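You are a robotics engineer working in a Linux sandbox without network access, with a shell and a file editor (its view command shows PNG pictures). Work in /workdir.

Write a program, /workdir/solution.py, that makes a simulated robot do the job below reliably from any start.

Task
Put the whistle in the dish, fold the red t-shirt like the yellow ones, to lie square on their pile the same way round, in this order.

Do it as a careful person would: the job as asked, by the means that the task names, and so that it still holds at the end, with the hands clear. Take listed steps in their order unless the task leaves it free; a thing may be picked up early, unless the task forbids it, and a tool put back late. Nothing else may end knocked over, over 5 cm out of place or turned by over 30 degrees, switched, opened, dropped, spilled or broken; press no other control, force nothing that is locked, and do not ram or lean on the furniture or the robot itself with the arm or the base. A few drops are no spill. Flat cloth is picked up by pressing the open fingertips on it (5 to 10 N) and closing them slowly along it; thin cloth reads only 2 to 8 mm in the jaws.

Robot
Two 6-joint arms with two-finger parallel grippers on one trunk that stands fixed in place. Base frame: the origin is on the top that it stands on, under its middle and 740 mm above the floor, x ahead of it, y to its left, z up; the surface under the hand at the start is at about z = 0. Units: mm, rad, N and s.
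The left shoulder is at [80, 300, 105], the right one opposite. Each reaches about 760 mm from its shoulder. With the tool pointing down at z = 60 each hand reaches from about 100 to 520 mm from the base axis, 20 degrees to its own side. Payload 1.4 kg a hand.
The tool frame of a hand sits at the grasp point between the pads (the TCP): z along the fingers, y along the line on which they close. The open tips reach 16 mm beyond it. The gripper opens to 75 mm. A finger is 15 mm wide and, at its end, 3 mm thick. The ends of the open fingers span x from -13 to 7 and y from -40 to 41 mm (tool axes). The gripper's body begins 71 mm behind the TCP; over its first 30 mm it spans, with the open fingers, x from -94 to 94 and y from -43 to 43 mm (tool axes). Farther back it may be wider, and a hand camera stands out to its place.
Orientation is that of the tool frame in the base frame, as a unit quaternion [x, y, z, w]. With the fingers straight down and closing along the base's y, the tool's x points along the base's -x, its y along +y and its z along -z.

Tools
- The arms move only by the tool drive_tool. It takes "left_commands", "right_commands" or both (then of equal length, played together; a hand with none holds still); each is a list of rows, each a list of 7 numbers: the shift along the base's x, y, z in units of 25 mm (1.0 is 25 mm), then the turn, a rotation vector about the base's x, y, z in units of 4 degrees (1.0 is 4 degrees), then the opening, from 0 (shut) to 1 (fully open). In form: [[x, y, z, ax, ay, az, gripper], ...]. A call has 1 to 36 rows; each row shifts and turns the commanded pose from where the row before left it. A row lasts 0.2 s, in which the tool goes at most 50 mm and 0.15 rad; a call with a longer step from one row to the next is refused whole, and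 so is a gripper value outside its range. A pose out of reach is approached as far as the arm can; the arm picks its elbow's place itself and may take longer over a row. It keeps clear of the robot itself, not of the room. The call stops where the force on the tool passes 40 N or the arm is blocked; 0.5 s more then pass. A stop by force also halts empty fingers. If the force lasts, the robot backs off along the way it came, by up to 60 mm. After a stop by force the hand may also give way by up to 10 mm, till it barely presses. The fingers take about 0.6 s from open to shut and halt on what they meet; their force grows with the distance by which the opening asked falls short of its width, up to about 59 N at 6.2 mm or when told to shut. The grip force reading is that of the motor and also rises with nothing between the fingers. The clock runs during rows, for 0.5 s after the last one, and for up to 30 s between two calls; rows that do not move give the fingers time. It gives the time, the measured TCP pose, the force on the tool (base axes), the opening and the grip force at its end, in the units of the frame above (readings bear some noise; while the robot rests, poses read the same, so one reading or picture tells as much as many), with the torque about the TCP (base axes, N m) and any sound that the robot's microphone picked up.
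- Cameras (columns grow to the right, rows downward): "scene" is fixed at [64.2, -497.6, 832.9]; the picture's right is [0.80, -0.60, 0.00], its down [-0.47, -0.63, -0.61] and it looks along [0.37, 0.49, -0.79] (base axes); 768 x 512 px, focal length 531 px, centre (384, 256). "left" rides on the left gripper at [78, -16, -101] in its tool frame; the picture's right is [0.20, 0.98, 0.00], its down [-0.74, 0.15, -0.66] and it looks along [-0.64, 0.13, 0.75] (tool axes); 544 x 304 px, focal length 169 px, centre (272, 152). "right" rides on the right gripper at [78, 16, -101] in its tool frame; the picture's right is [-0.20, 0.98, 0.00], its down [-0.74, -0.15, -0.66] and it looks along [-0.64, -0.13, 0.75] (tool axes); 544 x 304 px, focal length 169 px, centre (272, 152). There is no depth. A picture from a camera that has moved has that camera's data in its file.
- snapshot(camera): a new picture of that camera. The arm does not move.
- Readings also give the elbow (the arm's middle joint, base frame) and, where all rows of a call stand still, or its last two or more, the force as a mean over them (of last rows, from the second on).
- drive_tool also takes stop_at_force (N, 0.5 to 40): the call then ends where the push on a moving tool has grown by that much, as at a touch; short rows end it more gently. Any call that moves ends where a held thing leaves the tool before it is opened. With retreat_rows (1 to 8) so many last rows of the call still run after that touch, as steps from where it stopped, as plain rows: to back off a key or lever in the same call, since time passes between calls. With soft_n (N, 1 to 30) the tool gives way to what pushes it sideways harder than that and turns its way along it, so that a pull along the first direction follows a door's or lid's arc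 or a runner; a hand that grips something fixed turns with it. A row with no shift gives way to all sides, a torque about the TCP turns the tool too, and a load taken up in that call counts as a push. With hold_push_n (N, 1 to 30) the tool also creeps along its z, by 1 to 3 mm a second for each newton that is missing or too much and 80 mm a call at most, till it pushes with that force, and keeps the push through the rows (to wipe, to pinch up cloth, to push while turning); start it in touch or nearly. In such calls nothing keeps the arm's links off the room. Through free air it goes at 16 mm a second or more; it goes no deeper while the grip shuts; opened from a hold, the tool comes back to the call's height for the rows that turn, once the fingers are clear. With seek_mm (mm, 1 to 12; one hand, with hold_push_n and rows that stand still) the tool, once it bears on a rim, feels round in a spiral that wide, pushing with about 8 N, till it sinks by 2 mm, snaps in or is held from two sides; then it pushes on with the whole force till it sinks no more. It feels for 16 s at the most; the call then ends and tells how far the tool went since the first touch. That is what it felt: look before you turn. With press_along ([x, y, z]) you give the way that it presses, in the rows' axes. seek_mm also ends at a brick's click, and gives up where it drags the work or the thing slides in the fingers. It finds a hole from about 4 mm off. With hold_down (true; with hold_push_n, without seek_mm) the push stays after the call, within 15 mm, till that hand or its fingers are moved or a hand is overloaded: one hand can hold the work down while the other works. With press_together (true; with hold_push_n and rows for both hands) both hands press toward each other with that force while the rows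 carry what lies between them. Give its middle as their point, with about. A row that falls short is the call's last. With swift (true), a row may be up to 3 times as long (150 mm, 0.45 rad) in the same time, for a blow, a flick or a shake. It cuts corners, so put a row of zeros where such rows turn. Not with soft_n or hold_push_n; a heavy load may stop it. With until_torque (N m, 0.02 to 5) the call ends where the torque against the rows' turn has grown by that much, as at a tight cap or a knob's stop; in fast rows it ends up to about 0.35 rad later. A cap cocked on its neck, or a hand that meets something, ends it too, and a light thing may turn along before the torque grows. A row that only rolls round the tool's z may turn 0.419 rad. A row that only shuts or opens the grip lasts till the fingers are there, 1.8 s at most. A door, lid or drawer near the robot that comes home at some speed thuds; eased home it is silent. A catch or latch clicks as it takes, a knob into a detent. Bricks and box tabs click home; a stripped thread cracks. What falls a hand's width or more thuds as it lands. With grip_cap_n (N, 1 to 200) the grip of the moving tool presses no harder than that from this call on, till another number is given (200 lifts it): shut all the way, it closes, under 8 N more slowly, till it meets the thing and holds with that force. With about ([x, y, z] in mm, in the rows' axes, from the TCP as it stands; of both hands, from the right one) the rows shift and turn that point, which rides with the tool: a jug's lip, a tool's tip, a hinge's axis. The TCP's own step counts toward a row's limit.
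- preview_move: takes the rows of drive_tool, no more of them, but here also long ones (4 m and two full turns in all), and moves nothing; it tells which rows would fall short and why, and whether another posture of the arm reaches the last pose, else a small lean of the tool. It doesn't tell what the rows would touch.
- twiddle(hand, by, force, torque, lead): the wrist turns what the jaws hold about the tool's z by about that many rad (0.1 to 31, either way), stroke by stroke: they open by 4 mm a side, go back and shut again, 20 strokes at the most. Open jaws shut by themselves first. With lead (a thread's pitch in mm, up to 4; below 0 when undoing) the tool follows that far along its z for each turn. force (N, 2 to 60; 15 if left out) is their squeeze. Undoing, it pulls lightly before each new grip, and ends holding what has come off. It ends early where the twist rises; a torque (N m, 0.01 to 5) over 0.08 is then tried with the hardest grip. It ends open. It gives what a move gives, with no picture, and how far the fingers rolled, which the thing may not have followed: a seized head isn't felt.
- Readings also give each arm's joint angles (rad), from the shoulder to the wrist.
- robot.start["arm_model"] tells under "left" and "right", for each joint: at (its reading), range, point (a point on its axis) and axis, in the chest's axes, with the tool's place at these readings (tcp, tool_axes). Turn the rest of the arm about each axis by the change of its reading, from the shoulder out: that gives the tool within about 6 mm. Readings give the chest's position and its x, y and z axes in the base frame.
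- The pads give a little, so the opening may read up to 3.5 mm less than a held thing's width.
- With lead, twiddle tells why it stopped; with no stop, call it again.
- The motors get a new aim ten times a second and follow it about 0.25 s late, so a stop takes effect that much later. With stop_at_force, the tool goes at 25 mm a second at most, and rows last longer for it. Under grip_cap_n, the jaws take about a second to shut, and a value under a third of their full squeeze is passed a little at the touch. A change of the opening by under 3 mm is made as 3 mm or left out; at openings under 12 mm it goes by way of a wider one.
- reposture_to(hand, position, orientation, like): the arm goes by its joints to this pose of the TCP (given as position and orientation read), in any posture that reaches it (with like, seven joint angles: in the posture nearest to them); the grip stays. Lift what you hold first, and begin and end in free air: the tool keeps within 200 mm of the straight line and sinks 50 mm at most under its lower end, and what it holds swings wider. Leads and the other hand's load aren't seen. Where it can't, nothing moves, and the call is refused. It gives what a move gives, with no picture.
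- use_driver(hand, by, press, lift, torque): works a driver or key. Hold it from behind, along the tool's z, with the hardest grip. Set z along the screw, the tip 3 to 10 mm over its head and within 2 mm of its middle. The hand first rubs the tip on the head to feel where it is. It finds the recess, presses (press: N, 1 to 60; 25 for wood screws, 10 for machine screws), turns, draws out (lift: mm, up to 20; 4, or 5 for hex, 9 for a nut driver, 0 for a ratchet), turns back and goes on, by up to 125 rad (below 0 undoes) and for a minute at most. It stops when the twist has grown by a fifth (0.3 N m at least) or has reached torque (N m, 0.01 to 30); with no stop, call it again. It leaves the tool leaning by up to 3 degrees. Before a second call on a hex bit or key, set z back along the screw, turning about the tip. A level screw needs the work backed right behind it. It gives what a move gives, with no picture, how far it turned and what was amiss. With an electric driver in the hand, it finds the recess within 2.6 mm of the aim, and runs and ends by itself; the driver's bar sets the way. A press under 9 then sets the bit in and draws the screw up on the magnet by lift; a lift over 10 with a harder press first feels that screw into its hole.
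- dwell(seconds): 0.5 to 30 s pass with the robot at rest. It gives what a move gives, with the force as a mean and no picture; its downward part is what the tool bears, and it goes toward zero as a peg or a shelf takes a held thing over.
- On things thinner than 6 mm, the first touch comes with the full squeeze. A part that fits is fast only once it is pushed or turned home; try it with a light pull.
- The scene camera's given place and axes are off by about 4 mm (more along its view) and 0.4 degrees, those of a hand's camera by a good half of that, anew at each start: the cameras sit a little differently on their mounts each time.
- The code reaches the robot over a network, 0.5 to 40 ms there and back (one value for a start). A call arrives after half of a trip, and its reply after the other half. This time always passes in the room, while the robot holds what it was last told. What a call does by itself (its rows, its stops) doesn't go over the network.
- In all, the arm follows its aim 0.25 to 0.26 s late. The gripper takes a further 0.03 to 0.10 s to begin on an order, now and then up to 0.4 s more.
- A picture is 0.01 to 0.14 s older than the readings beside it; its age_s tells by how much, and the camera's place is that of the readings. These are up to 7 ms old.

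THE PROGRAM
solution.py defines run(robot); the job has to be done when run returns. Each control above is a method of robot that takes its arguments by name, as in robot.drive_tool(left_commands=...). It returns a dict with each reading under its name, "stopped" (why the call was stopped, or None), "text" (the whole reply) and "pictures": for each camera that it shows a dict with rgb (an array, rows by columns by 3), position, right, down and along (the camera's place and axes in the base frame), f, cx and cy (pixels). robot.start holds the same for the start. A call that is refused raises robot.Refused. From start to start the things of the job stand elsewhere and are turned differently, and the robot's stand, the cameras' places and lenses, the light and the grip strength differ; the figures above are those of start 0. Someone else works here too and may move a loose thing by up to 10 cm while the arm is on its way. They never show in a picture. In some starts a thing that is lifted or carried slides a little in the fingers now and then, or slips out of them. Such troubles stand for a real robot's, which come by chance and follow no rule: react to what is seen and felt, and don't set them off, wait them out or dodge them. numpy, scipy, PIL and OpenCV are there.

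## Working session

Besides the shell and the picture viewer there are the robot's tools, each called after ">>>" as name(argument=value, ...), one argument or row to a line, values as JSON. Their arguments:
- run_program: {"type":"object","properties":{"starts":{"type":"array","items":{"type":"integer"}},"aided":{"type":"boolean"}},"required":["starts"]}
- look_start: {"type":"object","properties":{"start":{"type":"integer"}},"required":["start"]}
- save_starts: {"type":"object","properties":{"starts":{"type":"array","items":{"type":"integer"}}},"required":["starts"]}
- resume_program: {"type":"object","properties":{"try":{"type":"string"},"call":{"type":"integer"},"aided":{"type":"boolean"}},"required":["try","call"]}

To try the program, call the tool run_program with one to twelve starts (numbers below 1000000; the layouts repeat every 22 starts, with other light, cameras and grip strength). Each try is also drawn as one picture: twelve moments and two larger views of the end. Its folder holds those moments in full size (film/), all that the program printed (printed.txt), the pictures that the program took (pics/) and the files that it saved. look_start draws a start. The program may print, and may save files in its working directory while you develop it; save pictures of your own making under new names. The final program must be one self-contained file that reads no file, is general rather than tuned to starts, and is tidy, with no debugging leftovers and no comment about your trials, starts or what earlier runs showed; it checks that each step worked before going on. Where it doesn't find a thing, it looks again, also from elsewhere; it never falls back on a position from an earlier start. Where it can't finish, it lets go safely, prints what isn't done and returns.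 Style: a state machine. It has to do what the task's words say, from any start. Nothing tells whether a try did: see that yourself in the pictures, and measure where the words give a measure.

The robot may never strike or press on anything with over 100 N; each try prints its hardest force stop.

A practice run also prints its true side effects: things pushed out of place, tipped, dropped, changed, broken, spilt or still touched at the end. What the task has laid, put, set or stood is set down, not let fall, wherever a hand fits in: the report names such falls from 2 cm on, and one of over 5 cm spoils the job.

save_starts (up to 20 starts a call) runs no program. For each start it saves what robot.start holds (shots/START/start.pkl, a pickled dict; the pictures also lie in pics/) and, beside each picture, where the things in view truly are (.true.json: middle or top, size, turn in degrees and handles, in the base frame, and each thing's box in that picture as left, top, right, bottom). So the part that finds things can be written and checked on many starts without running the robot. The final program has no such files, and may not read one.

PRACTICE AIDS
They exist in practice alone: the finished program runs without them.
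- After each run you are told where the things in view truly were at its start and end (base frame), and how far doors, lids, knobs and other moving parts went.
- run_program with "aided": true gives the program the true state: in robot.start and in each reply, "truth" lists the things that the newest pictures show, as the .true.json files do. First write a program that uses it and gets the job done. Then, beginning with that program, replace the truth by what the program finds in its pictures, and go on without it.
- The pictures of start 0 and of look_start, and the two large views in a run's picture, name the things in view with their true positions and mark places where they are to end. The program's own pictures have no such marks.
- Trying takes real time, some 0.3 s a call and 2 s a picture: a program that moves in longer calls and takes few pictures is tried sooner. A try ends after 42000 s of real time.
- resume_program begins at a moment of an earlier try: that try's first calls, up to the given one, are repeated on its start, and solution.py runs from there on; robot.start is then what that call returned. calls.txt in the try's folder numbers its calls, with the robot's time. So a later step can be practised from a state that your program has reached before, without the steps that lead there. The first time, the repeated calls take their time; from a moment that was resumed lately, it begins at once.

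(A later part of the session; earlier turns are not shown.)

```bash
cd /workdir && sed -n 250,335p src/job.py; cat src/shirt.py
```

```text
            return "fold_second_side"
        if len(self.history) >= MAX_ACTIONS or late(self):
            return "done"
        for self.choice in self.lays(last):
            if self.can_lay(self.choice):
                return "lay"
        return "drag_out"

    def did(self, name):
        self.history.append(name)
        self.failures = 0
        return "inspect"

    def spot(self, edge, inward=None, depth=27, **how):
        inward = self.cloth.inward(edge) if inward is None else inward
        return Spot.edge(edge + (depth + 4 * (self.failures % 3)) * inward, bearing(inward), **how)

    def corner(self, place, outward):
        """The spot for the cloth's corner near a place of the fitted shape."""
        return self.spot(self.cloth.extreme(self.fit.rotation @ unit((*outward, 0)), self.fit.place(vec(*place, 0))))

    def edge(self, place):
        return self.spot(self.cloth.nearest_edge(self.fit.place(vec(*place, 0))))

    def hem_corner(self):
        """The spot for the far hem corner, taken from the side."""
        return self.spot(self.cloth.nearest_edge(self.fit.place(vec(150, -24, 0))), -self.fit.rotation[:, 0], 24,
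                         play=0.3, tilt=0.08)

    def lays(self, last):
        """Ways to go on from how the shirt lies, the best first."""
        fit, cloth = self.fit, self.cloth
        shape = fit.shape if fit.score > (0.25 if last == "sleeves" else 0.42) and last else None
        twice = self.history[-2:] == [last] * 2
        if shape is SIDEWAYS and cloth.face_up and fit.score > 0.74:
            hem, shoulder = self.hem_corner(), Spot.pinch(fit.place(vec(FOLD_U, -378, 0)), bearing(fit.rotation[:, 0]), 0.3)
            yield Lay("first side", pair(hem, shoulder), (hem.point - shoulder.point) @ fit.rotation[:, 1] + 6, 340, 122)
        if shape is SIDEWAYS and not cloth.face_up and not twice:
            for place in ((82, -412), (110, -397)):
                yield Lay("side", pair(self.corner((150, 0), (1, 1)), self.edge(place)), 385, 350)
        if shape is SIDEWAYS:
            yield Lay("diagonal", pair(self.corner((-125, 0), (-1, 1)), self.corner((248, -310), (1, -0.2))), 480, 295)
        if shape is HEM_LEFT:
            for place in ((268, -295), (255, -325), (240, -355)):
                yield Lay("side", pair(self.corner((0, 0), (-0.3, 1)), self.edge(place)), 390, 345)
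        if shape is BY_SLEEVES:
            yield Lay("diagonal", pair(self.corner((335, 150), (1, 1)), self.corner((0, -238), (-0.2, -1))), 480, 295)
        if last == "ends" or (shape is HEM_RIGHT and last != "sleeves"):
            tips = cloth.extreme(unit((-0.4, 1, 0))), cloth.extreme(unit((1, -0.3 if shape is HEM_RIGHT else 0.25, 0)))
            if norm(tips[0] - tips[1]) > 300:
                yield Lay("sleeves", pair(*map(self.spot, tips)), 480, 355)
        if last == "drag":
            tips = cloth.ends()
            if norm(tips[0] - tips[1]) > (410 if twice else 450):
                yield Lay("ends", pair(*map(self.spot, tips)), 480, 330)

    def lay_ends(self, lay, length):
        """Where the hands come down."""
        y = min(self.left_limit() - 30, -25 if lay.flap else np.inf)
        x = 60 + np.sqrt(max(120 ** 2 - (y - length + 300) ** 2, (88 if lay.flap else 68) ** 2))
        return pair(vec(x - 0.25 * lay.flap, y, 14 + 0.3 * lay.flap), vec(x, y - length, 14))

    def lay_tops(self, lay, ends, x):
        """Where the hands hold the shirt so that it hangs free and straight."""
        return {h: vec(x, p[1], lay.drop + 52 + 0.54 * lay.flap * (h == "left")) for h, p in ends.items()}

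    def plan_grasps(self, spots, *later):
        self.plan.errors.update({h: self.eyes.error(h, s.point) for h, s in spots.items()})
        return self.plan.grasps({h: s._replace(point=self.reading(h, s.point)) for h, s in spots.items()}, *later)

    def plan_lift(self, lay):
        span = lay.spots["left"].point - lay.spots["right"].point
        swing = wrap(np.pi / 2 - bearing(span))
        ends = self.lay_ends(lay, lay.length)
        slack = max(lay.length - norm(span), 0) / 2
        tops = {h: self.lay_tops(lay, ends, 422)[h] + vec(0, sign * slack, 15) for h, sign in pair(-1, 1).items()}
        grasps, cost = self.plan_grasps(lay.spots, tops, swing)
        stops = self.plan.track({h: g.pose for h, g in grasps.items()}, [
            self.stop({h: at_height(lay.spots[h].point * (1 - s) + tops[h] * s, 14 + (tops[h][2] - 14) * rise) for h in HANDS},
                      {h: grasps[h].azimuth + swing * s for h in HANDS})
            for s, rise in ((0.02, 0.1), (0.15, 0.35), (0.35, 0.6), (0.55, 0.8), (0.8, 0.95), (1, 1))])
        return grasps, stops, {h: grasps[h].azimuth + swing for h in HANDS}, cost + self.plan.risk(stops)

    def can_lay(self, lay):
        if any(spot.point[0] > self.front - 20 or self.pile.holds(spot.point, 50) for spot in lay.spots.values()):
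            return False


class Cloth:
    """The red shirt as it lies on the table."""

    def __init__(self, view):
        parts = blobs(TABLE.closed(TABLE.opened(view.red, 3), 5))
        if not parts or parts[0].sum() * TABLE.cell ** 2 < 8000:
            raise Stuck("the red shirt is not in sight")
        near = TABLE.grown(parts[0], 30)
        red = np.any([part for part in parts if (part & near).any()], axis=0)
        white = (view.whiteness > 0.2) & TABLE.closed(red, 75)
        self.mask = ndimage.binary_fill_holes(TABLE.closed(red | white, 5))
        self.print = TABLE.opened(self.mask & ~red & (view.light > np.median(view.light[red]) + 0.45), 3)
        self.points = TABLE.points[self.mask]
        self.centre = self.points.mean(axis=0)
        self.area = len(self.points) * TABLE.cell ** 2
        self.face_up = self.print.sum() * TABLE.cell ** 2 > 250
        self.depth = cv2.GaussianBlur(TABLE.depth(self.mask), (0, 0), 1.5)
        slope = -np.stack(np.gradient(self.depth), axis=-1)
        self.normals = slope / (norm(slope)[..., None] + 1e-6)
        rim = TABLE.grown(self.mask, 8) & ~self.mask
        self.hidden = (rim & ~view.seen).sum() / rim.sum()

    def extreme(self, outward, near=None, radius=50):
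        """The cloth's farthest point in a direction, or the farthest one near a given point."""
        points = self.points
        if near is not None:
            distances = norm(points - near)
            points = points[distances < max(radius, distances.min() + 15)]
        reach = points @ outward
        return points[reach > reach.max() - 3].mean(axis=0)

    def nearest_edge(self, point):
        rim = TABLE.points[np.abs(self.depth) < TABLE.cell]
        return rim[norm(rim - point).argmin()]

    def inward(self, point):
        return unit(self.points[norm(self.points - point) < 60].mean(axis=0) - point)

    def inside_corner(self, end, side, from_end, from_side):
        """The point so far inside the cloth from the edges that face these two directions."""
        reach = self.points @ end
        across = (self.points @ side)[np.abs(reach - reach.max() + 45) < 10].max() - from_side
        return self.rim(across * side, end) - from_end * end

    def rim(self, point, way):
        """Where a line through the point leaves the cloth for good."""
        aside = norm(np.cross(self.points - point, way))
        return point + way * ((self.points[aside < aside.min() + 6] - point) @ way).max()

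    def collar(self, box):
        """The point midway between the collar's tips, at the rear end of the folded shirt's rectangle."""
        tips = [self.extreme(-heading(box.yaw), box.centre + turn(box.yaw * UP) @ vec(-box.half[0], side, 0), 40)
                for side in (-56, 56)]
        middle = box.local(sum(tips) / 2)
        return box.centre + turn(box.yaw * UP) @ vec(middle[0], np.clip(middle[1], -10, 10), 0)

    def ends(self):
        """The two points that lie farthest apart, the left one first."""
        ways = heading(np.radians(np.arange(0, 180, 5)))
        way = ways[np.ptp(self.points @ ways.T, axis=0).argmax()]
        return self.extreme(way), self.extreme(-way)

    def box(self, yaw):
        """The rectangle that the cloth's straight edges follow, with its yaw nearest to the given one."""
        def edges(k):
            local = self.points @ turn(yaw * UP)
            places = np.percentile(local[:, 1 - k], range(10, 91, 8), method="nearest")
            lanes = [local[np.abs(local[:, 1 - k] - at) < 4, k] for at in places]
            return places, np.array([(lane.min() - 0.5, lane.max() + 0.5) for lane in lanes])

        yaw += wrap(TABLE.rectangle(TABLE.opened(self.mask, 25)).yaw - yaw, np.pi / 2)
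        places, sides = edges(1)
        yaw += np.clip(np.polyfit(places, sides.mean(axis=1), 1)[0], -0.2, 0.2)
        low, high = np.transpose([np.median(edges(k)[1], axis=0) for k in (0, 1)])
        return Block(turn(yaw * UP) @ at_height(low + high, 0) / 2, yaw, (high - low) / 2, 0.0)

    def excess(self, box):
        """How far the cloth sticks out of a rectangle, along it and across it."""
        return np.abs(box.local(self.points)[:, :2]).max(axis=0) - box.half

    def cover(self, box):
        """The share of a rectangle that the cloth covers."""
        return self.mask[box.holds(TABLE.points)].mean()


def trace(corners, step):
    """Evenly spaced points round a counter-clockwise polygon, and the outward normals there."""
    points, normals = [], []
    for a, b in zip(corners, np.roll(corners, -1, axis=0)):
        count = max(round(norm(b - a) / step), 1)
        points += [a + (b - a) * (k + 0.5) / count for k in range(count)]
        normals += [np.cross(unit(b - a), UP)] * count
    return np.array(points), np.array(normals)


class Shape:
    """The outline of the shirt when it has been laid out in a certain way (x ahead, y to the left).

    The edge nearer than x = loose is the one that the hands let go of, and may lie anyhow."""

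    def __init__(self, name, corners, loose, give):
        self.name, self.loose, self.give = name, loose, give
        self.corners = np.array(corners, float) @ np.eye(2, 3)
        outline, normals = trace(self.corners, 12)
        firm = outline[:, 0] > loose
        self.outline, self.normals = outline[firm], normals[firm]
        self.middle = outline.mean(axis=0)
        self.knots = self.middle + np.array([(x, y, 0) for x in range(-180, 181, 120) for y in range(-240, 241, 120)])

    def basis(self, points):
        """The ways in which the shape can be bent, stretched and shifted."""
        bumps = np.exp(-(norm(points[..., None, :] - self.knots) / 130) ** 2)
        return np.concatenate([self.give * bumps, 0.006 * self.give * (points - self.middle)[..., :2],
                               30 + 0 * points[..., :1]], axis=-1)


SLANT = ((0, 0), (185, 150), (200, 120), (285, 130), (275, 275), (245, 350), (180, 425), (110, 455), (0, 490))
BY_SLEEVES = Shape("by sleeves", ((-15, -235), (15, -240), (75, -205), (85, -158), (335, -150), (335, 150), (85, 158),
                                  (75, 205), (15, 240), (-15, 235)), 0, 8)
HEM_RIGHT = Shape("hem right", SLANT, 5, 14)
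HEM_LEFT = Shape("hem left", [(x, -y) for x, y in SLANT[::-1]], 5, 14)
SIDEWAYS = Shape("sideways", ((-115, -395), (-56, -427), (0, -412), (56, -427), (128, -388), (248, -310), (198, -232),
                              (155, -245), (150, 0), (-115, 0)), -70, 8)
SHAPES = (BY_SLEEVES, HEM_RIGHT, HEM_LEFT, SIDEWAYS)


class Fit:
    """A shape, placed and bent so as to follow the cloth's outline."""

    def __init__(self, cloth, shape):
        self.cloth, self.shape = cloth, shape
        _, self.middle, angle = max((self.placing(a) for a in np.radians(np.arange(-30, 31, 5))), key=lambda p: p[0])
        self.rotation = turn(angle * UP)
        basis = shape.basis(shape.outline)
        self.bend = np.zeros((basis.shape[1], 2))
        for spread in (30, 30, 22, 22, 16, 16, 12, 12):
            depth, normals, agree = self.compare()
            weights = agree / (1 + (depth / np.where(depth > 0, 2 * spread, spread)) ** 2) ** 2 / 8 ** 2
            rows = (basis[:, :, None] * normals[:, None, :]).reshape(len(basis), -1)
            wanted = depth + rows @ self.bend.ravel()
            self.bend = np.linalg.solve((rows.T * weights) @ rows + np.eye(rows.shape[1]),
                                        (rows.T * weights) @ wanted).reshape(-1, 2)
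        depth, _, agree = self.compare()
        self.matched = agree * np.exp(-(depth / 9) ** 2)
        region = self.region(self.place(trace(shape.corners, 10)[0]))
        near = ((TABLE.points - self.middle) @ self.rotation + shape.middle)[..., 0] < shape.loose + 20
        self.odd = ((region != cloth.mask) * np.where(near, 0.3, 1)).sum() / region.sum()
        self.score = self.matched.mean() - 2 * self.odd - 0.005 * (self.bend ** 2).sum()

    def placing(self, angle):
        """Where the stiff shape fits best at this angle: how well, the place of its middle, the angle."""
        cloth, shape, cell, half = self.cloth, self.shape, 4 * TABLE.cell, 32
        edge = np.exp(-(cloth.depth / 22) ** 2)[..., None] * cloth.normals
        image = cv2.blur(np.float32(np.dstack([edge, cloth.mask])), (4, 4))[::4, ::4]
        rotation = turn(angle * UP)

        def cells(points):
            return np.int32(((points - shape.middle) @ rotation.T)[:, :2] / cell + half + 0.5)

        layers = np.zeros((3, 2 * half + 1, 2 * half + 1), np.float32)
        layers[(slice(2), *cells(shape.outline).T)] = (shape.normals @ rotation.T)[:, :2].T
        cv2.fillPoly(layers[2], [cells(shape.corners)[:, ::-1]], 0.2)
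        image = np.pad(image, ((half, half), (half, half), (0, 0)))
        _, score, _, at = cv2.minMaxLoc(cv2.matchTemplate(image, np.dstack(layers), cv2.TM_CCORR))
        return score, TABLE.low + cell * vec(at[1], at[0], 0), angle

    def place(self, points):
        """Where points of the shape lie on the table."""
        return (self.middle + (points - self.shape.middle) @ self.rotation.T
                + self.shape.basis(points) @ self.bend @ np.eye(2, 3))

    def region(self, points):
        cells = np.int32((points - TABLE.low)[:, 1::-1] / TABLE.cell + 0.5)
        return cv2.fillPoly(np.zeros(self.cloth.mask.shape, np.uint8), [cells], 1) > 0

    def compare(self):
        """For the shape's outline: how deep in the cloth, the cloth's normal, and how well they agree."""
        points = self.place(self.shape.outline)
        normals = np.stack([TABLE.sample(self.cloth.normals[..., k], points, 1) for k in (0, 1)], axis=-1)
        cosine = (normals * (self.shape.normals @ self.rotation.T)[:, :2]).sum(axis=-1)
        return TABLE.sample(self.cloth.depth, points, 1), normals, np.clip((cosine - 0.6) / 0.25, 0, 1)
```

```bash
cd /workdir && cat src/base.py src/plan.py src/motion.py
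```

```text
import contextlib
from collections import namedtuple

import cv2
import numpy as np
from scipy import ndimage, optimize
from scipy.spatial.transform import Rotation

HANDS = ("left", "right")
X, Y, UP = np.eye(3)
OPEN_MM, TIP_MM = 75.0, 16.0


def vec(*values):
    return np.array(values, float)


def at_height(point, z):
    return vec(point[0], point[1], z)


def norm(v):
    return np.linalg.norm(v, axis=-1)


def unit(v):
    return np.asarray(v, float) / max(norm(v), 1e-9)


def heading(angle):
    return np.stack([np.cos(angle), np.sin(angle), np.zeros_like(angle, float)], axis=-1)


def bearing(v):
    return np.arctan2(v[..., 1], v[..., 0])


def wrap(angle, period=2 * np.pi):
    return (angle + period / 2) % period - period / 2


def other(hand):
    return "left" if hand == "right" else "right"


def turn(rotvec):
    return Rotation.from_rotvec(rotvec).as_matrix()


def turn_between(r0, r1):
    return Rotation.from_matrix(r1 @ r0.T).as_rotvec()


def tool_frame(azimuth, lean=0.0):
    """Fingers down, leaning toward the azimuth and closing across it."""
    angles = np.stack(np.broadcast_arrays(azimuth, np.pi - lean), axis=-1)
    return Rotation.from_euler("ZY", angles).as_matrix()


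def gap(centres, radii, other_centres, other_radii):
    """Least distance between two sets of balls; leading axes are kept."""
    distances = norm(centres[..., :, None, :] - other_centres[..., None, :, :])
    return (distances - radii[:, None] - other_radii).min(axis=(-1, -2))


class Kinematics:
    """One arm: yaw, three parallel pitch joints, wrist swing and tool roll. Takes stacks of poses."""

    UPPER, FORE, WRIST, BEND = 264.0, 252.2, 74.0, 0.2402
    SHOULDER = (20.0, 105.0)
    TOOL = vec(44.0, 0.0, 166.3)
    # Balls that stand for the arm: on its base (height), on its links (link, along it, outward) and on the hand (tool frame).
    BASE_BALLS = {30: 45, 65: 45}
    LINK_BALLS = {(0, 0, 0): 50, (0, 53, 0): 45, (0, 106, 0): 42, (0, 158, 0): 42, (0, 211, 0): 44, (0, 264, 0): 52,
                  (1, 35, 45): 54, (1, 88, 41): 39, (1, 140, 26): 37, (1, 200, 12): 45, (1, 253, 0): 46,
                  (2, 52, 63): 34, (2, 80, 69): 33, (2, 71, 0): 40}
    HAND_BALLS = {(-44, 0, -128): 33, (-54, 5, -92): 38, (-76, 22, -70): 23, (-76, -22, -70): 23, (-18, 22, -70): 23,
                  (-18, -22, -70): 23, (84, 18, -107): 20, (45, 11, -115): 14, (12, 6, -122): 14,
                  (-25, 0, -38): 28, (-3, 0, 0): 15}
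    RADII = vec(*BASE_BALLS.values(), *LINK_BALLS.values(), *HAND_BALLS.values())

    def __init__(self, hand, model):
        self.sign = -1.0 if hand == "left" else 1.0
        self.base = at_height(model["point"][0], 0.0)
        limits = np.delete(np.array(model["range"]), 2, axis=0)
        limits[0] = np.sort(self.sign * limits[0])
        limits[2, 0] = self.BEND + 0.4
        limits[4] -= np.pi / 2
        self.low, self.high = limits.T

    def from_readings(self, angles):
        q = np.delete(np.array(angles, float), 2)
        q[4] -= np.pi / 2
        q[[0, 4, 5]] *= self.sign
        return q

    def links(self, q):
        """Shoulder, elbow, wrist, swing joint and TCP, and the tool's axes."""
        yaw, lift, elbow, wrist, swing, roll = np.moveaxis(q, -1, 0)
        out = heading(yaw)
        points = [self.base + self.SHOULDER[0] * out + self.SHOULDER[1] * UP]
        pitches = (lift, lift + elbow - self.BEND, lift + elbow + wrist)
        for length, pitch in zip((self.UPPER, self.FORE, self.WRIST), pitches):
            points.append(points[-1] + length * (np.sin(pitch)[..., None] * out + np.cos(pitch)[..., None] * UP))
        axes = (turn(yaw[..., None] * UP)
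                @ Rotation.from_euler("YXZ", np.stack([pitches[2], swing, roll], axis=-1)).as_matrix())
        return points + [points[-1] + axes @ self.TOOL], axes

    def forward(self, q):
        points, axes = self.links(q)
        return points[-1], axes

    def inverse(self, position, axes):
        """Joint angles for a pose, and their least margin to the limits (< 0: out of reach)."""
        swing = position - axes @ self.TOOL - self.base
        yaw = bearing(swing)
        out = np.einsum("...i,...ij->...j", heading(yaw), axes)
        side = np.einsum("...i,...ij->...j", heading(yaw + np.pi / 2), axes)
        pitch = wrap(np.arctan2(out[..., 2], axes[..., 2, 2]) - 0.75 * np.pi) + 0.75 * np.pi
        r = norm(swing[..., :2]) - self.SHOULDER[0] - self.WRIST * np.sin(pitch)
        z = swing[..., 2] - self.SHOULDER[1] - self.WRIST * np.cos(pitch)
        cosine = (r * r + z * z - self.UPPER ** 2 - self.FORE ** 2) / (2 * self.UPPER * self.FORE)
        elbow = np.arccos(np.clip(cosine, -1, 1))
        lift = np.arctan2(r, z) - np.arctan2(self.FORE * np.sin(elbow), self.UPPER + self.FORE * np.cos(elbow))
        q = np.stack([yaw, lift, elbow + self.BEND, pitch - lift - elbow - self.BEND,
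                      -np.arcsin(np.clip(side[..., 2], -1, 1)), np.arctan2(side[..., 0], side[..., 1])], axis=-1)
        margin = np.minimum(q - self.low, self.high - q).min(axis=-1) - np.maximum(cosine - 1, 0)
        return q, np.minimum(margin, norm(swing[..., :2]) / 300)

    def azimuth(self, position):
        return bearing(position - self.base)

    def balls(self, q):
        """Centres of balls of RADII that stand for the arm, from its base to the fingertips."""
        points, axes = self.links(q)
        ways = [(b - a) / norm(b - a)[..., None] for a, b in zip(points, points[1:4])]
        backs = [np.cross(way, heading(q[..., 0] + np.pi / 2)) for way in ways]
        return np.stack([0 * points[0] + self.base + z * UP for z in self.BASE_BALLS]
                        + [points[k] + along * ways[k] + out * backs[k] for k, along, out in self.LINK_BALLS]
                        + [points[-1] + axes @ vec(x, self.sign * y, z) for x, y, z in self.HAND_BALLS], axis=-2)


class Stuck(Exception):
    """A step could not be planned or did not work."""


class Pose(namedtuple("Pose", "position axes grip")):
    @classmethod
    def from_tip(cls, tip, axes, grip):
        return cls(tip - TIP_MM * axes[..., 2], axes, grip)

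    @property
    def tip(self):
        return self.position + TIP_MM * self.axes[..., 2]


Shortlist = namedtuple("Shortlist", "index costs joints balls")
Grasp = namedtuple("Grasp", "pose follow azimuth bearing")


def flip_roll(run_bearing, direction):
    """How far a hand has to roll to follow an edge that it has taken when that is turned over in this direction."""
    return 2 * wrap(bearing(direction) - run_bearing)


class Block(namedtuple("Block", "centre yaw half top")):
    """An upright box on the table; half holds half of its length, which runs along yaw, and of its width."""

    def local(self, points):
        return (points - self.centre) @ turn(self.yaw * UP)

    def holds(self, points, margin=0.0):
        return (np.abs(self.local(points)[..., :2]) < self.half + margin).all(axis=-1)

    def corners(self):
        return self.centre + np.array([(1, 1, 0), (-1, 1, 0), (-1, -1, 0), (1, -1, 0)]) * vec(*self.half, 0) @ turn(-self.yaw * UP)


class Spot(namedtuple("Spot", "point bearing play run tilts lean", defaults=(0 * X,))):
    """Where to take cloth. One fingertip runs along the table to the point, in the direction of the
    bearing (give or take play), while the other one stands on the cloth. The tool takes one of the tilts,
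    the first if it can, so that the running finger stays down however thick the cloth is. Across the run,
    the fingers should point along lean, by as many radians as it is long."""

    @classmethod
    def pinch(cls, point, bearing=0.0, play=np.pi):
        return cls(point, bearing, play, 17.0, (0.0,))

    @classmethod
    def edge(cls, point, bearing, play=0.5, tilt=0.0):
        return cls(point, bearing, play, 39.0, (tilt, tilt / 2, 0.0) if tilt else (0.0,))


class Planner:
    """Picks tool orientations that are in reach and keep the arms clear of the room and of each other."""

    RADII = Kinematics.RADII
    TILTS = np.concatenate([np.zeros((1, 3))] + [
        np.radians(size) * heading(np.linspace(0, 2 * np.pi, min(3 + size // 2, 24), endpoint=False))
        for size in range(7, 100, 7)])
    TURNS = (turn(TILTS)[:, None] @ turn(np.outer((0, -0.4, 0.4), UP))).reshape(-1, 3, 3)
    TURN_COSTS = (norm(TILTS)[:, None] ** 2 + vec(0, 0.12, 0.12)).ravel()
    LEAST_RADIUS = ((120, 200, 280, 480), (92, 117, 141, 200))
    TRUNK = [Block(vec(0, 0, 0), 0.0, vec(25, 25), 900.0), Block(vec(0, 0, 0), 0.0, vec(45, 45), 130.0)]

    def __init__(self, model):
        self.kin = {h: Kinematics(h, model[h]) for h in HANDS}
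        self.body = self.TRUNK + [Block(kin.base, 0.0, vec(38, 102), 68.0) for kin in self.kin.values()]
        self.blocks = []
        self.errors = dict.fromkeys(HANDS, 0)

    def balls(self, hand, joints):
        return self.kin[hand].balls(joints) + self.errors[hand]

    def clearance(self, balls):
        """Least distance of an arm, fingers aside, from the table, the blocks and its own base."""
        centres, radii = balls[..., 6:-2, :], self.RADII[6:-2]
        distances = [centres[..., 2]]
        for block in self.body + self.blocks:
            distances.append(norm(np.maximum(np.abs(block.local(centres)) - vec(*block.half, block.top), 0)))
        return np.minimum((np.min(distances, axis=0) - radii).min(axis=-1),
                          gap(balls[..., 13:, :], self.RADII[13:], balls[..., :6, :], self.RADII[:6]))

    def crowding(self, balls, other_balls):
        """A cost for the two arms coming close."""
        distance = gap(balls[..., 2:, :], self.RADII[2:], other_balls[..., 2:, :], self.RADII[2:])
        return np.maximum(35 - distance, 0) / 11

    def risk(self, rows):
        """The worst cost for closeness along rows of poses of both hands; over 3 means a touch."""
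        balls = [self.balls(h, kin.inverse(*(np.array([row[h][k] for row in rows]) for k in (0, 1)))[0])
                 for h, kin in self.kin.items()]
        return max(self.crowding(*balls).max(), *((12 - self.clearance(b).min()) / 8 for b in balls), 0)

    def shortlist(self, hand, positions, axes, costs, count=180):
        """The cheapest of the candidate poses that suit one arm alone."""
        kin = self.kin[hand]
        joints, margin = kin.inverse(positions, axes)
        index = np.flatnonzero(margin > 0.05)
        if len(index) == 0:
            raise Stuck("a place is out of reach")
        index = index[np.argsort(costs[index])][:3 * count]
        balls = self.balls(hand, joints[index])
        costs = costs[index] + np.maximum(18 - self.clearance(balls), 0) / 10
        order = np.argsort(costs)[:count]
        return Shortlist(index[order], costs[order], joints[index[order]], balls[order])

    def pair(self, lists):
        """The cheapest entry of each hand's shortlist such that the arms stay apart, and the cost."""
        if len(lists) == 1:
            return {h: found.index[0] for h, found in lists.items()}, min(f.costs[0] for f in lists.values())
        left, right = lists["left"], lists["right"]
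        best = (np.inf, 0, 0)
        for i, cost in enumerate(left.costs):
            if cost + right.costs[0] >= best[0]:
                break
            costs = cost + right.costs + self.crowding(right.balls, left.balls[i])
            best = min(best, (costs.min(), i, costs.argmin()))
        return {"left": left.index[best[1]], "right": right.index[best[2]]}, best[0]

    def grasps(self, spots, goals, swing=0.0, over=None):
        """How each hand takes its spot, and the cost. On the hands' way to their goals the cloth is to
        swing round the vertical by so much and, if over gives a direction, to be turned over."""
        lists, found = {}, {}
        for hand, spot in spots.items():
            kin = self.kin[hand]
            tilt, lean, off, flip = (a.ravel() for a in np.meshgrid(
                spot.tilts, np.radians(np.arange(-32, 49, 8)), np.linspace(-1, 1, 7) * min(spot.play, 1.35),
                (-np.pi / 2, np.pi / 2)))
            own = kin.azimuth(spot.point)
            ahead, azimuth = heading(spot.bearing + off), own + wrap(spot.bearing + off + flip - own)
            last = azimuth + swing + (0 if over is None else flip_roll(spot.bearing + off, over))
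            axes = turn(np.cross(ahead, UP) * tilt[:, None]) @ tool_frame(azimuth, lean)
            grip = max(0.45, (spot.run + 2) / OPEN_MM)
            to_lead = axes[:, :, 1] * np.sign(flip)[:, None] * (grip * OPEN_MM / 2 + 1)
            positions = spot.point + 4 * UP - spot.run * ahead - TIP_MM * axes[:, :, 2] - to_lead
            costs = (1.8 * (spot.tilts[0] - tilt) + 2 * (lean - heading(azimuth) @ spot.lean) ** 2
                     + 0.2 * np.abs(off) / spot.play + 0.05 * (azimuth - own) ** 2 + np.clip(np.abs(last - kin.azimuth(goals[hand])) - 1.7, 0, 1.5)
                     + 9.0 * (kin.inverse(positions, axes)[1] < 0.05) + (kin.inverse(positions + 45 * UP, axes)[1] < 0.03))
            follow = (spot.run * ahead + to_lead) * vec(1, 1, 0)
            lists[hand] = self.shortlist(hand, positions + follow, axes, costs)
            found[hand] = (positions, axes, grip, follow, azimuth, spot.bearing + off)
        picks, cost = self.pair(lists)
        result = {}
        for hand, k in picks.items():
            positions, axes, grip, *rest = found[hand]
            result[hand] = Grasp(Pose(positions[k], axes[k], grip), *(values[k] for values in rest))
        return result, cost

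    def corrected(self, hand, grasp, shift, twist):
        """A grasp shifted, and turned by as much of a rotation vector as the arm can reach."""
        position = grasp.pose.position + shift
        for share in (1, 0.7, 0.4, 0):
            axes = turn(share * twist) @ grasp.pose.axes
            if all(self.kin[hand].inverse(position + step, axes)[1] > 0 for step in (20 * UP, grasp.follow)):
                break
        return grasp._replace(pose=Pose(position, axes, grasp.pose.grip))

    def astride(self, hand, point, yaw, now, like=None):
        """Tool axes that close across the yaw at a point, the same way round as now if that will do:
        as upright as can be, or leaning like the given ones."""
        flip, lean, tilt = (a.ravel() for a in np.meshgrid((0, np.pi), np.radians(np.arange(-40, 41, 4)),
                                                           np.radians(np.arange(-28, 29, 4))))
        axes = turn(heading(yaw) * tilt[:, None]) @ tool_frame(yaw + flip, lean)
        costs = norm((axes[:, 2] - (-UP if like is None else like[2])) * vec(1, 3, 0))
        costs += 2.0 * (self.kin[hand].inverse(point + 40 * UP, axes)[1] < 0.05) + 0.15 * (axes[:, :, 1] @ now[:, 1] < 0)
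        return axes[self.shortlist(hand, point, axes, costs).index[0]]

    def within_reach(self, hand, tip, room=0):
        """A place for the fingertips, shifted along x as far as the arm needs."""
        x, y, z = tip - self.kin[hand].base
        near, far = (np.interp(z, *self.LEAST_RADIUS) + room) ** 2 - y * y, 710 ** 2 - y * y - (z - 105) ** 2
        return tip + X * (np.clip(x, np.sqrt(max(near, 0)), np.sqrt(max(far, 100 ** 2))) - x)

    def easy(self, hand, position, azimuth, tip=0):
        """Fingers down and tipped by a rotation vector, leaning outward the more the higher they are."""
        own = self.kin[hand].azimuth(position)
        lean = np.interp(position[2], (140, 470), (0, 1.25)) * heading(own - np.pi / 2)
        room = norm((position - self.kin[hand].base)[:2]) - np.interp(position[2], *self.LEAST_RADIUS)
        roll = np.interp(room, (0, 30), (0.95, 1.9))
        return turn(lean + tip) @ tool_frame(own + np.clip(azimuth - own, -roll, roll))

    def track(self, start, stops, hinges=None):
        """Poses with the fingertips at the stops and near their axes, with small steps of the joints between.
        For each stop, hinges may give a direction in the tool and the one in the room that it should keep to."""
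        def turned(pose, turns):
            return Pose.from_tip(pose.tip, turns @ pose.axes, pose.grip)

        def costs(hand, k):
            if hinges is None:
                return self.TURN_COSTS
            own, wanted = hinges[k][hand]
            return 0.4 * self.TURN_COSTS + 4 * norm(self.TURNS @ stops[k][hand].axes @ own - wanted) ** 2

        chosen, tracks = {}, {}
        lists = {h: [self.shortlist(h, *turned(stop[h], self.TURNS)[:2], costs(h, k)) for k, stop in enumerate(stops)]
                 for h in start}
        for hand in list(start) * len(start):
            joints, totals, links = self.kin[hand].inverse(*start[hand][:2])[0][None], np.zeros(1), []
            balls, others = [self.balls(hand, joints)] + [found.balls for found in lists[hand]], tracks.get(other(hand))
            for k, found in enumerate(lists[hand]):
                strides = ((found.joints[:, None] - joints) ** 2).sum(axis=-1)
                steps = totals + 1.5 * strides + 4 * np.minimum(strides, 1) ** 2
                links.append(steps.argmin(axis=1))
                totals, joints = steps.min(axis=1) + found.costs, found.joints
                if others:
                    totals += np.maximum(self.crowding(found.balls, others[k + 1]),
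                                         self.crowding((found.balls + balls[k][links[k]]) / 2, (others[k + 1] + others[k]) / 2))
            picks = [totals.argmin()]
            for link in links[::-1]:
                picks.insert(0, link[picks[0]])
            chosen[hand], tracks[hand] = picks[1:], [b[pick] for b, pick in zip(balls, picks)]
        return [{h: turned(stop[h], self.TURNS[lists[h][k].index[chosen[h][k]]]) for h in start} for k, stop in enumerate(stops)]


# Joint angles from which the hand cameras overlook the table: the first pair suits the shirt, the second the pile and the dish.
LOOKOUTS = ({"left": vec(0.19, 0.05, 0.91, 1.38, 0.93, -1.7), "right": vec(-1.25, -0.16, 1.25, 1.38, -0.39, 1.66)},
            {"left": vec(0.45, 0.08, 1.05, 1.32, 0.63, -1.65), "right": vec(-0.13, -0.16, 1.49, 1.32, -0.68, 1.43)},
            {"left": vec(-0.3, -0.2, 1.1, 1.38, 0.5, -1.5), "right": vec(-1.6, -0.3, 1.3, 1.38, -0.2, 1.6)},
            {"left": vec(-0.04, -0.18, 1.1, 1.33, -0.15, 1.65), "right": vec(-0.26, -0.23, 1.18, 1.31, 0.09, 1.72)})
LEFT_CAMERA = vec(78, -16, -101)


class Arms:
    """Plays paths of tool poses on both arms and keeps the newest readings."""

    LINE, QUICK = (48.0, 0.14), (100.0, 0.3)

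    def __init__(self, robot):
        self.robot = robot
        self.readings = robot.start
        self.plan = Planner(robot.start["arm_model"])
        self.kin = self.plan.kin
        self.grip = {h: min(self.width(h) / OPEN_MM, 1.0) for h in HANDS}
        self.aim = {h: self.pose(h) for h in HANDS}

    def read(self, hand, name):
        return np.array(self.readings[f"{hand}_{name}"], float)

    def width(self, hand):
        return float(self.read(hand, "gripper_width"))

    def pose(self, hand):
        axes = Rotation.from_quat(self.read(hand, "orientation")).as_matrix()
        return Pose(self.read(hand, "position"), axes, self.grip[hand])

    def joints(self, hand):
        return self.kin[hand].from_readings(self.read(hand, "joint angles"))

    def path(self, goals, start=None, pace=LINE, by_joints=False):
        """Rows of poses that take the hands to their goals together."""
        start = start or self.aim

        def poses(hand, count):
            a, b, kin = start[hand], goals[hand], self.kin[hand]
            shares = np.arange(count + 1) / count
            if by_joints:
                qa, qb = kin.inverse(*a[:2])[0], kin.inverse(*b[:2])[0]
                return [Pose(*kin.forward(qa + (qb - qa) * s), b.grip) for s in shares]
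            swing = turn_between(a.axes, b.axes)
            return [Pose(a.position + (b.position - a.position) * s, turn(swing * s) @ a.axes, b.grip)
                    for s in shares]

        count = 1
        while True:
            tracks = {h: poses(h, count) for h in goals}
            excess = max(max(norm(b.position - a.position) / pace[0],
                             norm(turn_between(a.axes, b.axes)) / pace[1])
                         for track in tracks.values() for a, b in zip(track, track[1:]))
            if excess <= 1:
                return [{h: tracks[h][k] for h in goals} for k in range(1, count + 1)]
            count = max(count + 1, int(count * excess))

    def through(self, stops, start=None, **how):
        """One path through several sets of goals."""
        rows = []
        for goals in stops:
            rows += self.path(goals, rows[-1] if rows else start, **how)
        return rows

    def commands(self, rows, start):
        result = {}
        for hand in rows[0]:
            track = [start[hand]] + [row[hand] for row in rows]
            result[f"{hand}_commands"] = [
                [*map(float, (b.position - a.position) / 25),
                 *map(float, np.degrees(turn_between(a.axes, b.axes)) / 4), float(b.grip)]
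                for a, b in zip(track, track[1:])]
        return result

    def settle(self, hands, sunk=0.0):
        """Take the measured poses as the ones aimed at, or as lying so far over them."""
        self.aim.update(self.shifted(hands, -sunk * UP))

    def play(self, rows, slack=45.0, **options):
        for first in range(0, len(rows), 36):
            part = rows[first:first + 36]
            commands = self.commands(part, self.aim)
            steps = np.abs(np.concatenate(list(commands.values())))
            long = norm(steps[:, :3]).max() > 1.98 or norm(steps[:, 3:6]).max() > 2.1
            self.readings = self.robot.drive_tool(**commands, **options, **({"swift": True} if long else {}))
            self.aim.update(part[-1])
            self.grip.update({h: p.grip for h, p in part[-1].items()})
            short = any(norm(self.pose(h).position - p.position) > slack for h, p in part[-1].items())
            if self.readings["stopped"] or short:
                self.settle(part[-1])
                raise Stuck(self.readings["stopped"] or "a hand fell short of its goal")

    def move(self, *stops, **how):
        self.play(self.through(stops, **how))

    def arrive(self, goals):
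        """Make up for what the soft joints have left the hands short of their goals."""
        for _ in range(2):
            misses = {h: goal.tip - self.pose(h).tip for h, goal in goals.items()}
            if max(map(norm, misses.values())) > 4:
                self.move({h: self.aim[h]._replace(position=self.aim[h].position + np.clip(0.9 * miss, -14, 14))
                           for h, miss in misses.items()}, pace=(8, 0.14))

    def shifted(self, hands, shift, grip=None):
        poses = {h: self.pose(h) for h in hands}
        return {h: Pose(p.position + shift, p.axes, p.grip if grip is None else grip) for h, p in poses.items()}

    def parked(self, hand):
        return Pose(*self.kin[hand].forward(LOOKOUTS[0][hand]), self.grip[hand])

    def travel(self, *stops):
        """Through free air by the joints: both arms together or, where that is safer, one after the other."""
        alone = {h: [{h: stop[h]} for stop in stops] for h in stops[0]}
        routes, costed = [[stops]], []
        for h in alone if len(alone) == 2 else ():
            routes += [[alone[h], alone[other(h)]], [[{h: self.parked(h)}], alone[other(h)], alone[h]]]
        for route in routes:
            legs, rows = [], [self.aim]
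            for leg in route:
                legs.append(self.through(leg, rows[-1], pace=self.QUICK, by_joints=True))
                rows += [{**rows[-1], **row} for row in legs[-1]]
            costed.append((self.plan.risk(rows) + 0.4 * len(route), legs))
        for leg in min(costed, key=lambda entry: entry[0])[1]:
            self.play(leg)
        self.settle(alone)

    def hover(self, poses, height, descent=90):
        """Bring the hands to so far over these poses, from above."""
        self.travel(*self.plan.track(poses, [{h: p._replace(position=p.position + z * UP) for h, p in poses.items()}
                                             for z in sorted({height, height + descent})])[::-1])

    def take(self, grasps):
        """Set the fingertips down and close them along the table."""
        down, press = {h: g.pose for h, g in grasps.items()}, dict(hold_push_n=6, press_along=[0, 0, -1], grip_cap_n=200)
        rows = self.path({h: p._replace(position=p.position + 22 * UP) for h, p in down.items()}, pace=(25, 0.14))
        self.play(rows + self.path(down, rows[-1], pace=(8.1, 0.14)), slack=50)
        rows = [{h: Pose(down[h].position + shut * (g.follow + g.pose.axes[:, 0]), down[h].axes, g.pose.grip * (1 - shut))
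                 for h, g in grasps.items()} for shut in [0] * 7 + [0.25, 0.5, 0.75, 1, 1]]
        try:
            self.play(rows, slack=70, **press)
        except Stuck:
            if "left the tool" not in str(self.readings["stopped"]):
                raise
            self.play([self.shifted(grasps, 0, 0.0)] * 4, **press)
        self.settle(grasps, 12.0)
        self.check_hold(grasps)

    def check_hold(self, hands):
        if min(self.width(h) for h in hands) < 0.75:
            raise Stuck("a hand is empty")

    def release(self, hands, grip=0.3, brushes=()):
        """Open a little, draw the fingers out along their length or brush the cloth's edge flat with them, and rise."""
        start = {h: self.aim[h]._replace(grip=grip) for h in hands}
        rows = [{h: p._replace(position=p.position - 0.6 * k * p.axes[:, 2]) for h, p in start.items()} for k in (1, 2, 3, 4)]
        away = {h: 38 * brushes[h] + 9 * UP if h in brushes else -30 * p.axes[:, 2] for h, p in start.items()}
        stops = self.plan.track(start, [{h: p._replace(position=p.position + away[h] + up * UP + self.outward(h, p) * share)
                                         for h, p in start.items()} for up, share in ((0, 0.4), (55, 1))])
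        self.play(rows + self.through(stops, rows[-1], pace=(30, 0.2), by_joints=True), slack=80)
        self.settle(hands)

    def outward(self, hand, pose):
        """The shift that takes a hand out of the cramped ring round its arm's base."""
        reach = (pose.position - self.kin[hand].base) * vec(1, 1, 0)
        return unit(reach) * max(160 - norm(reach), 0)
```

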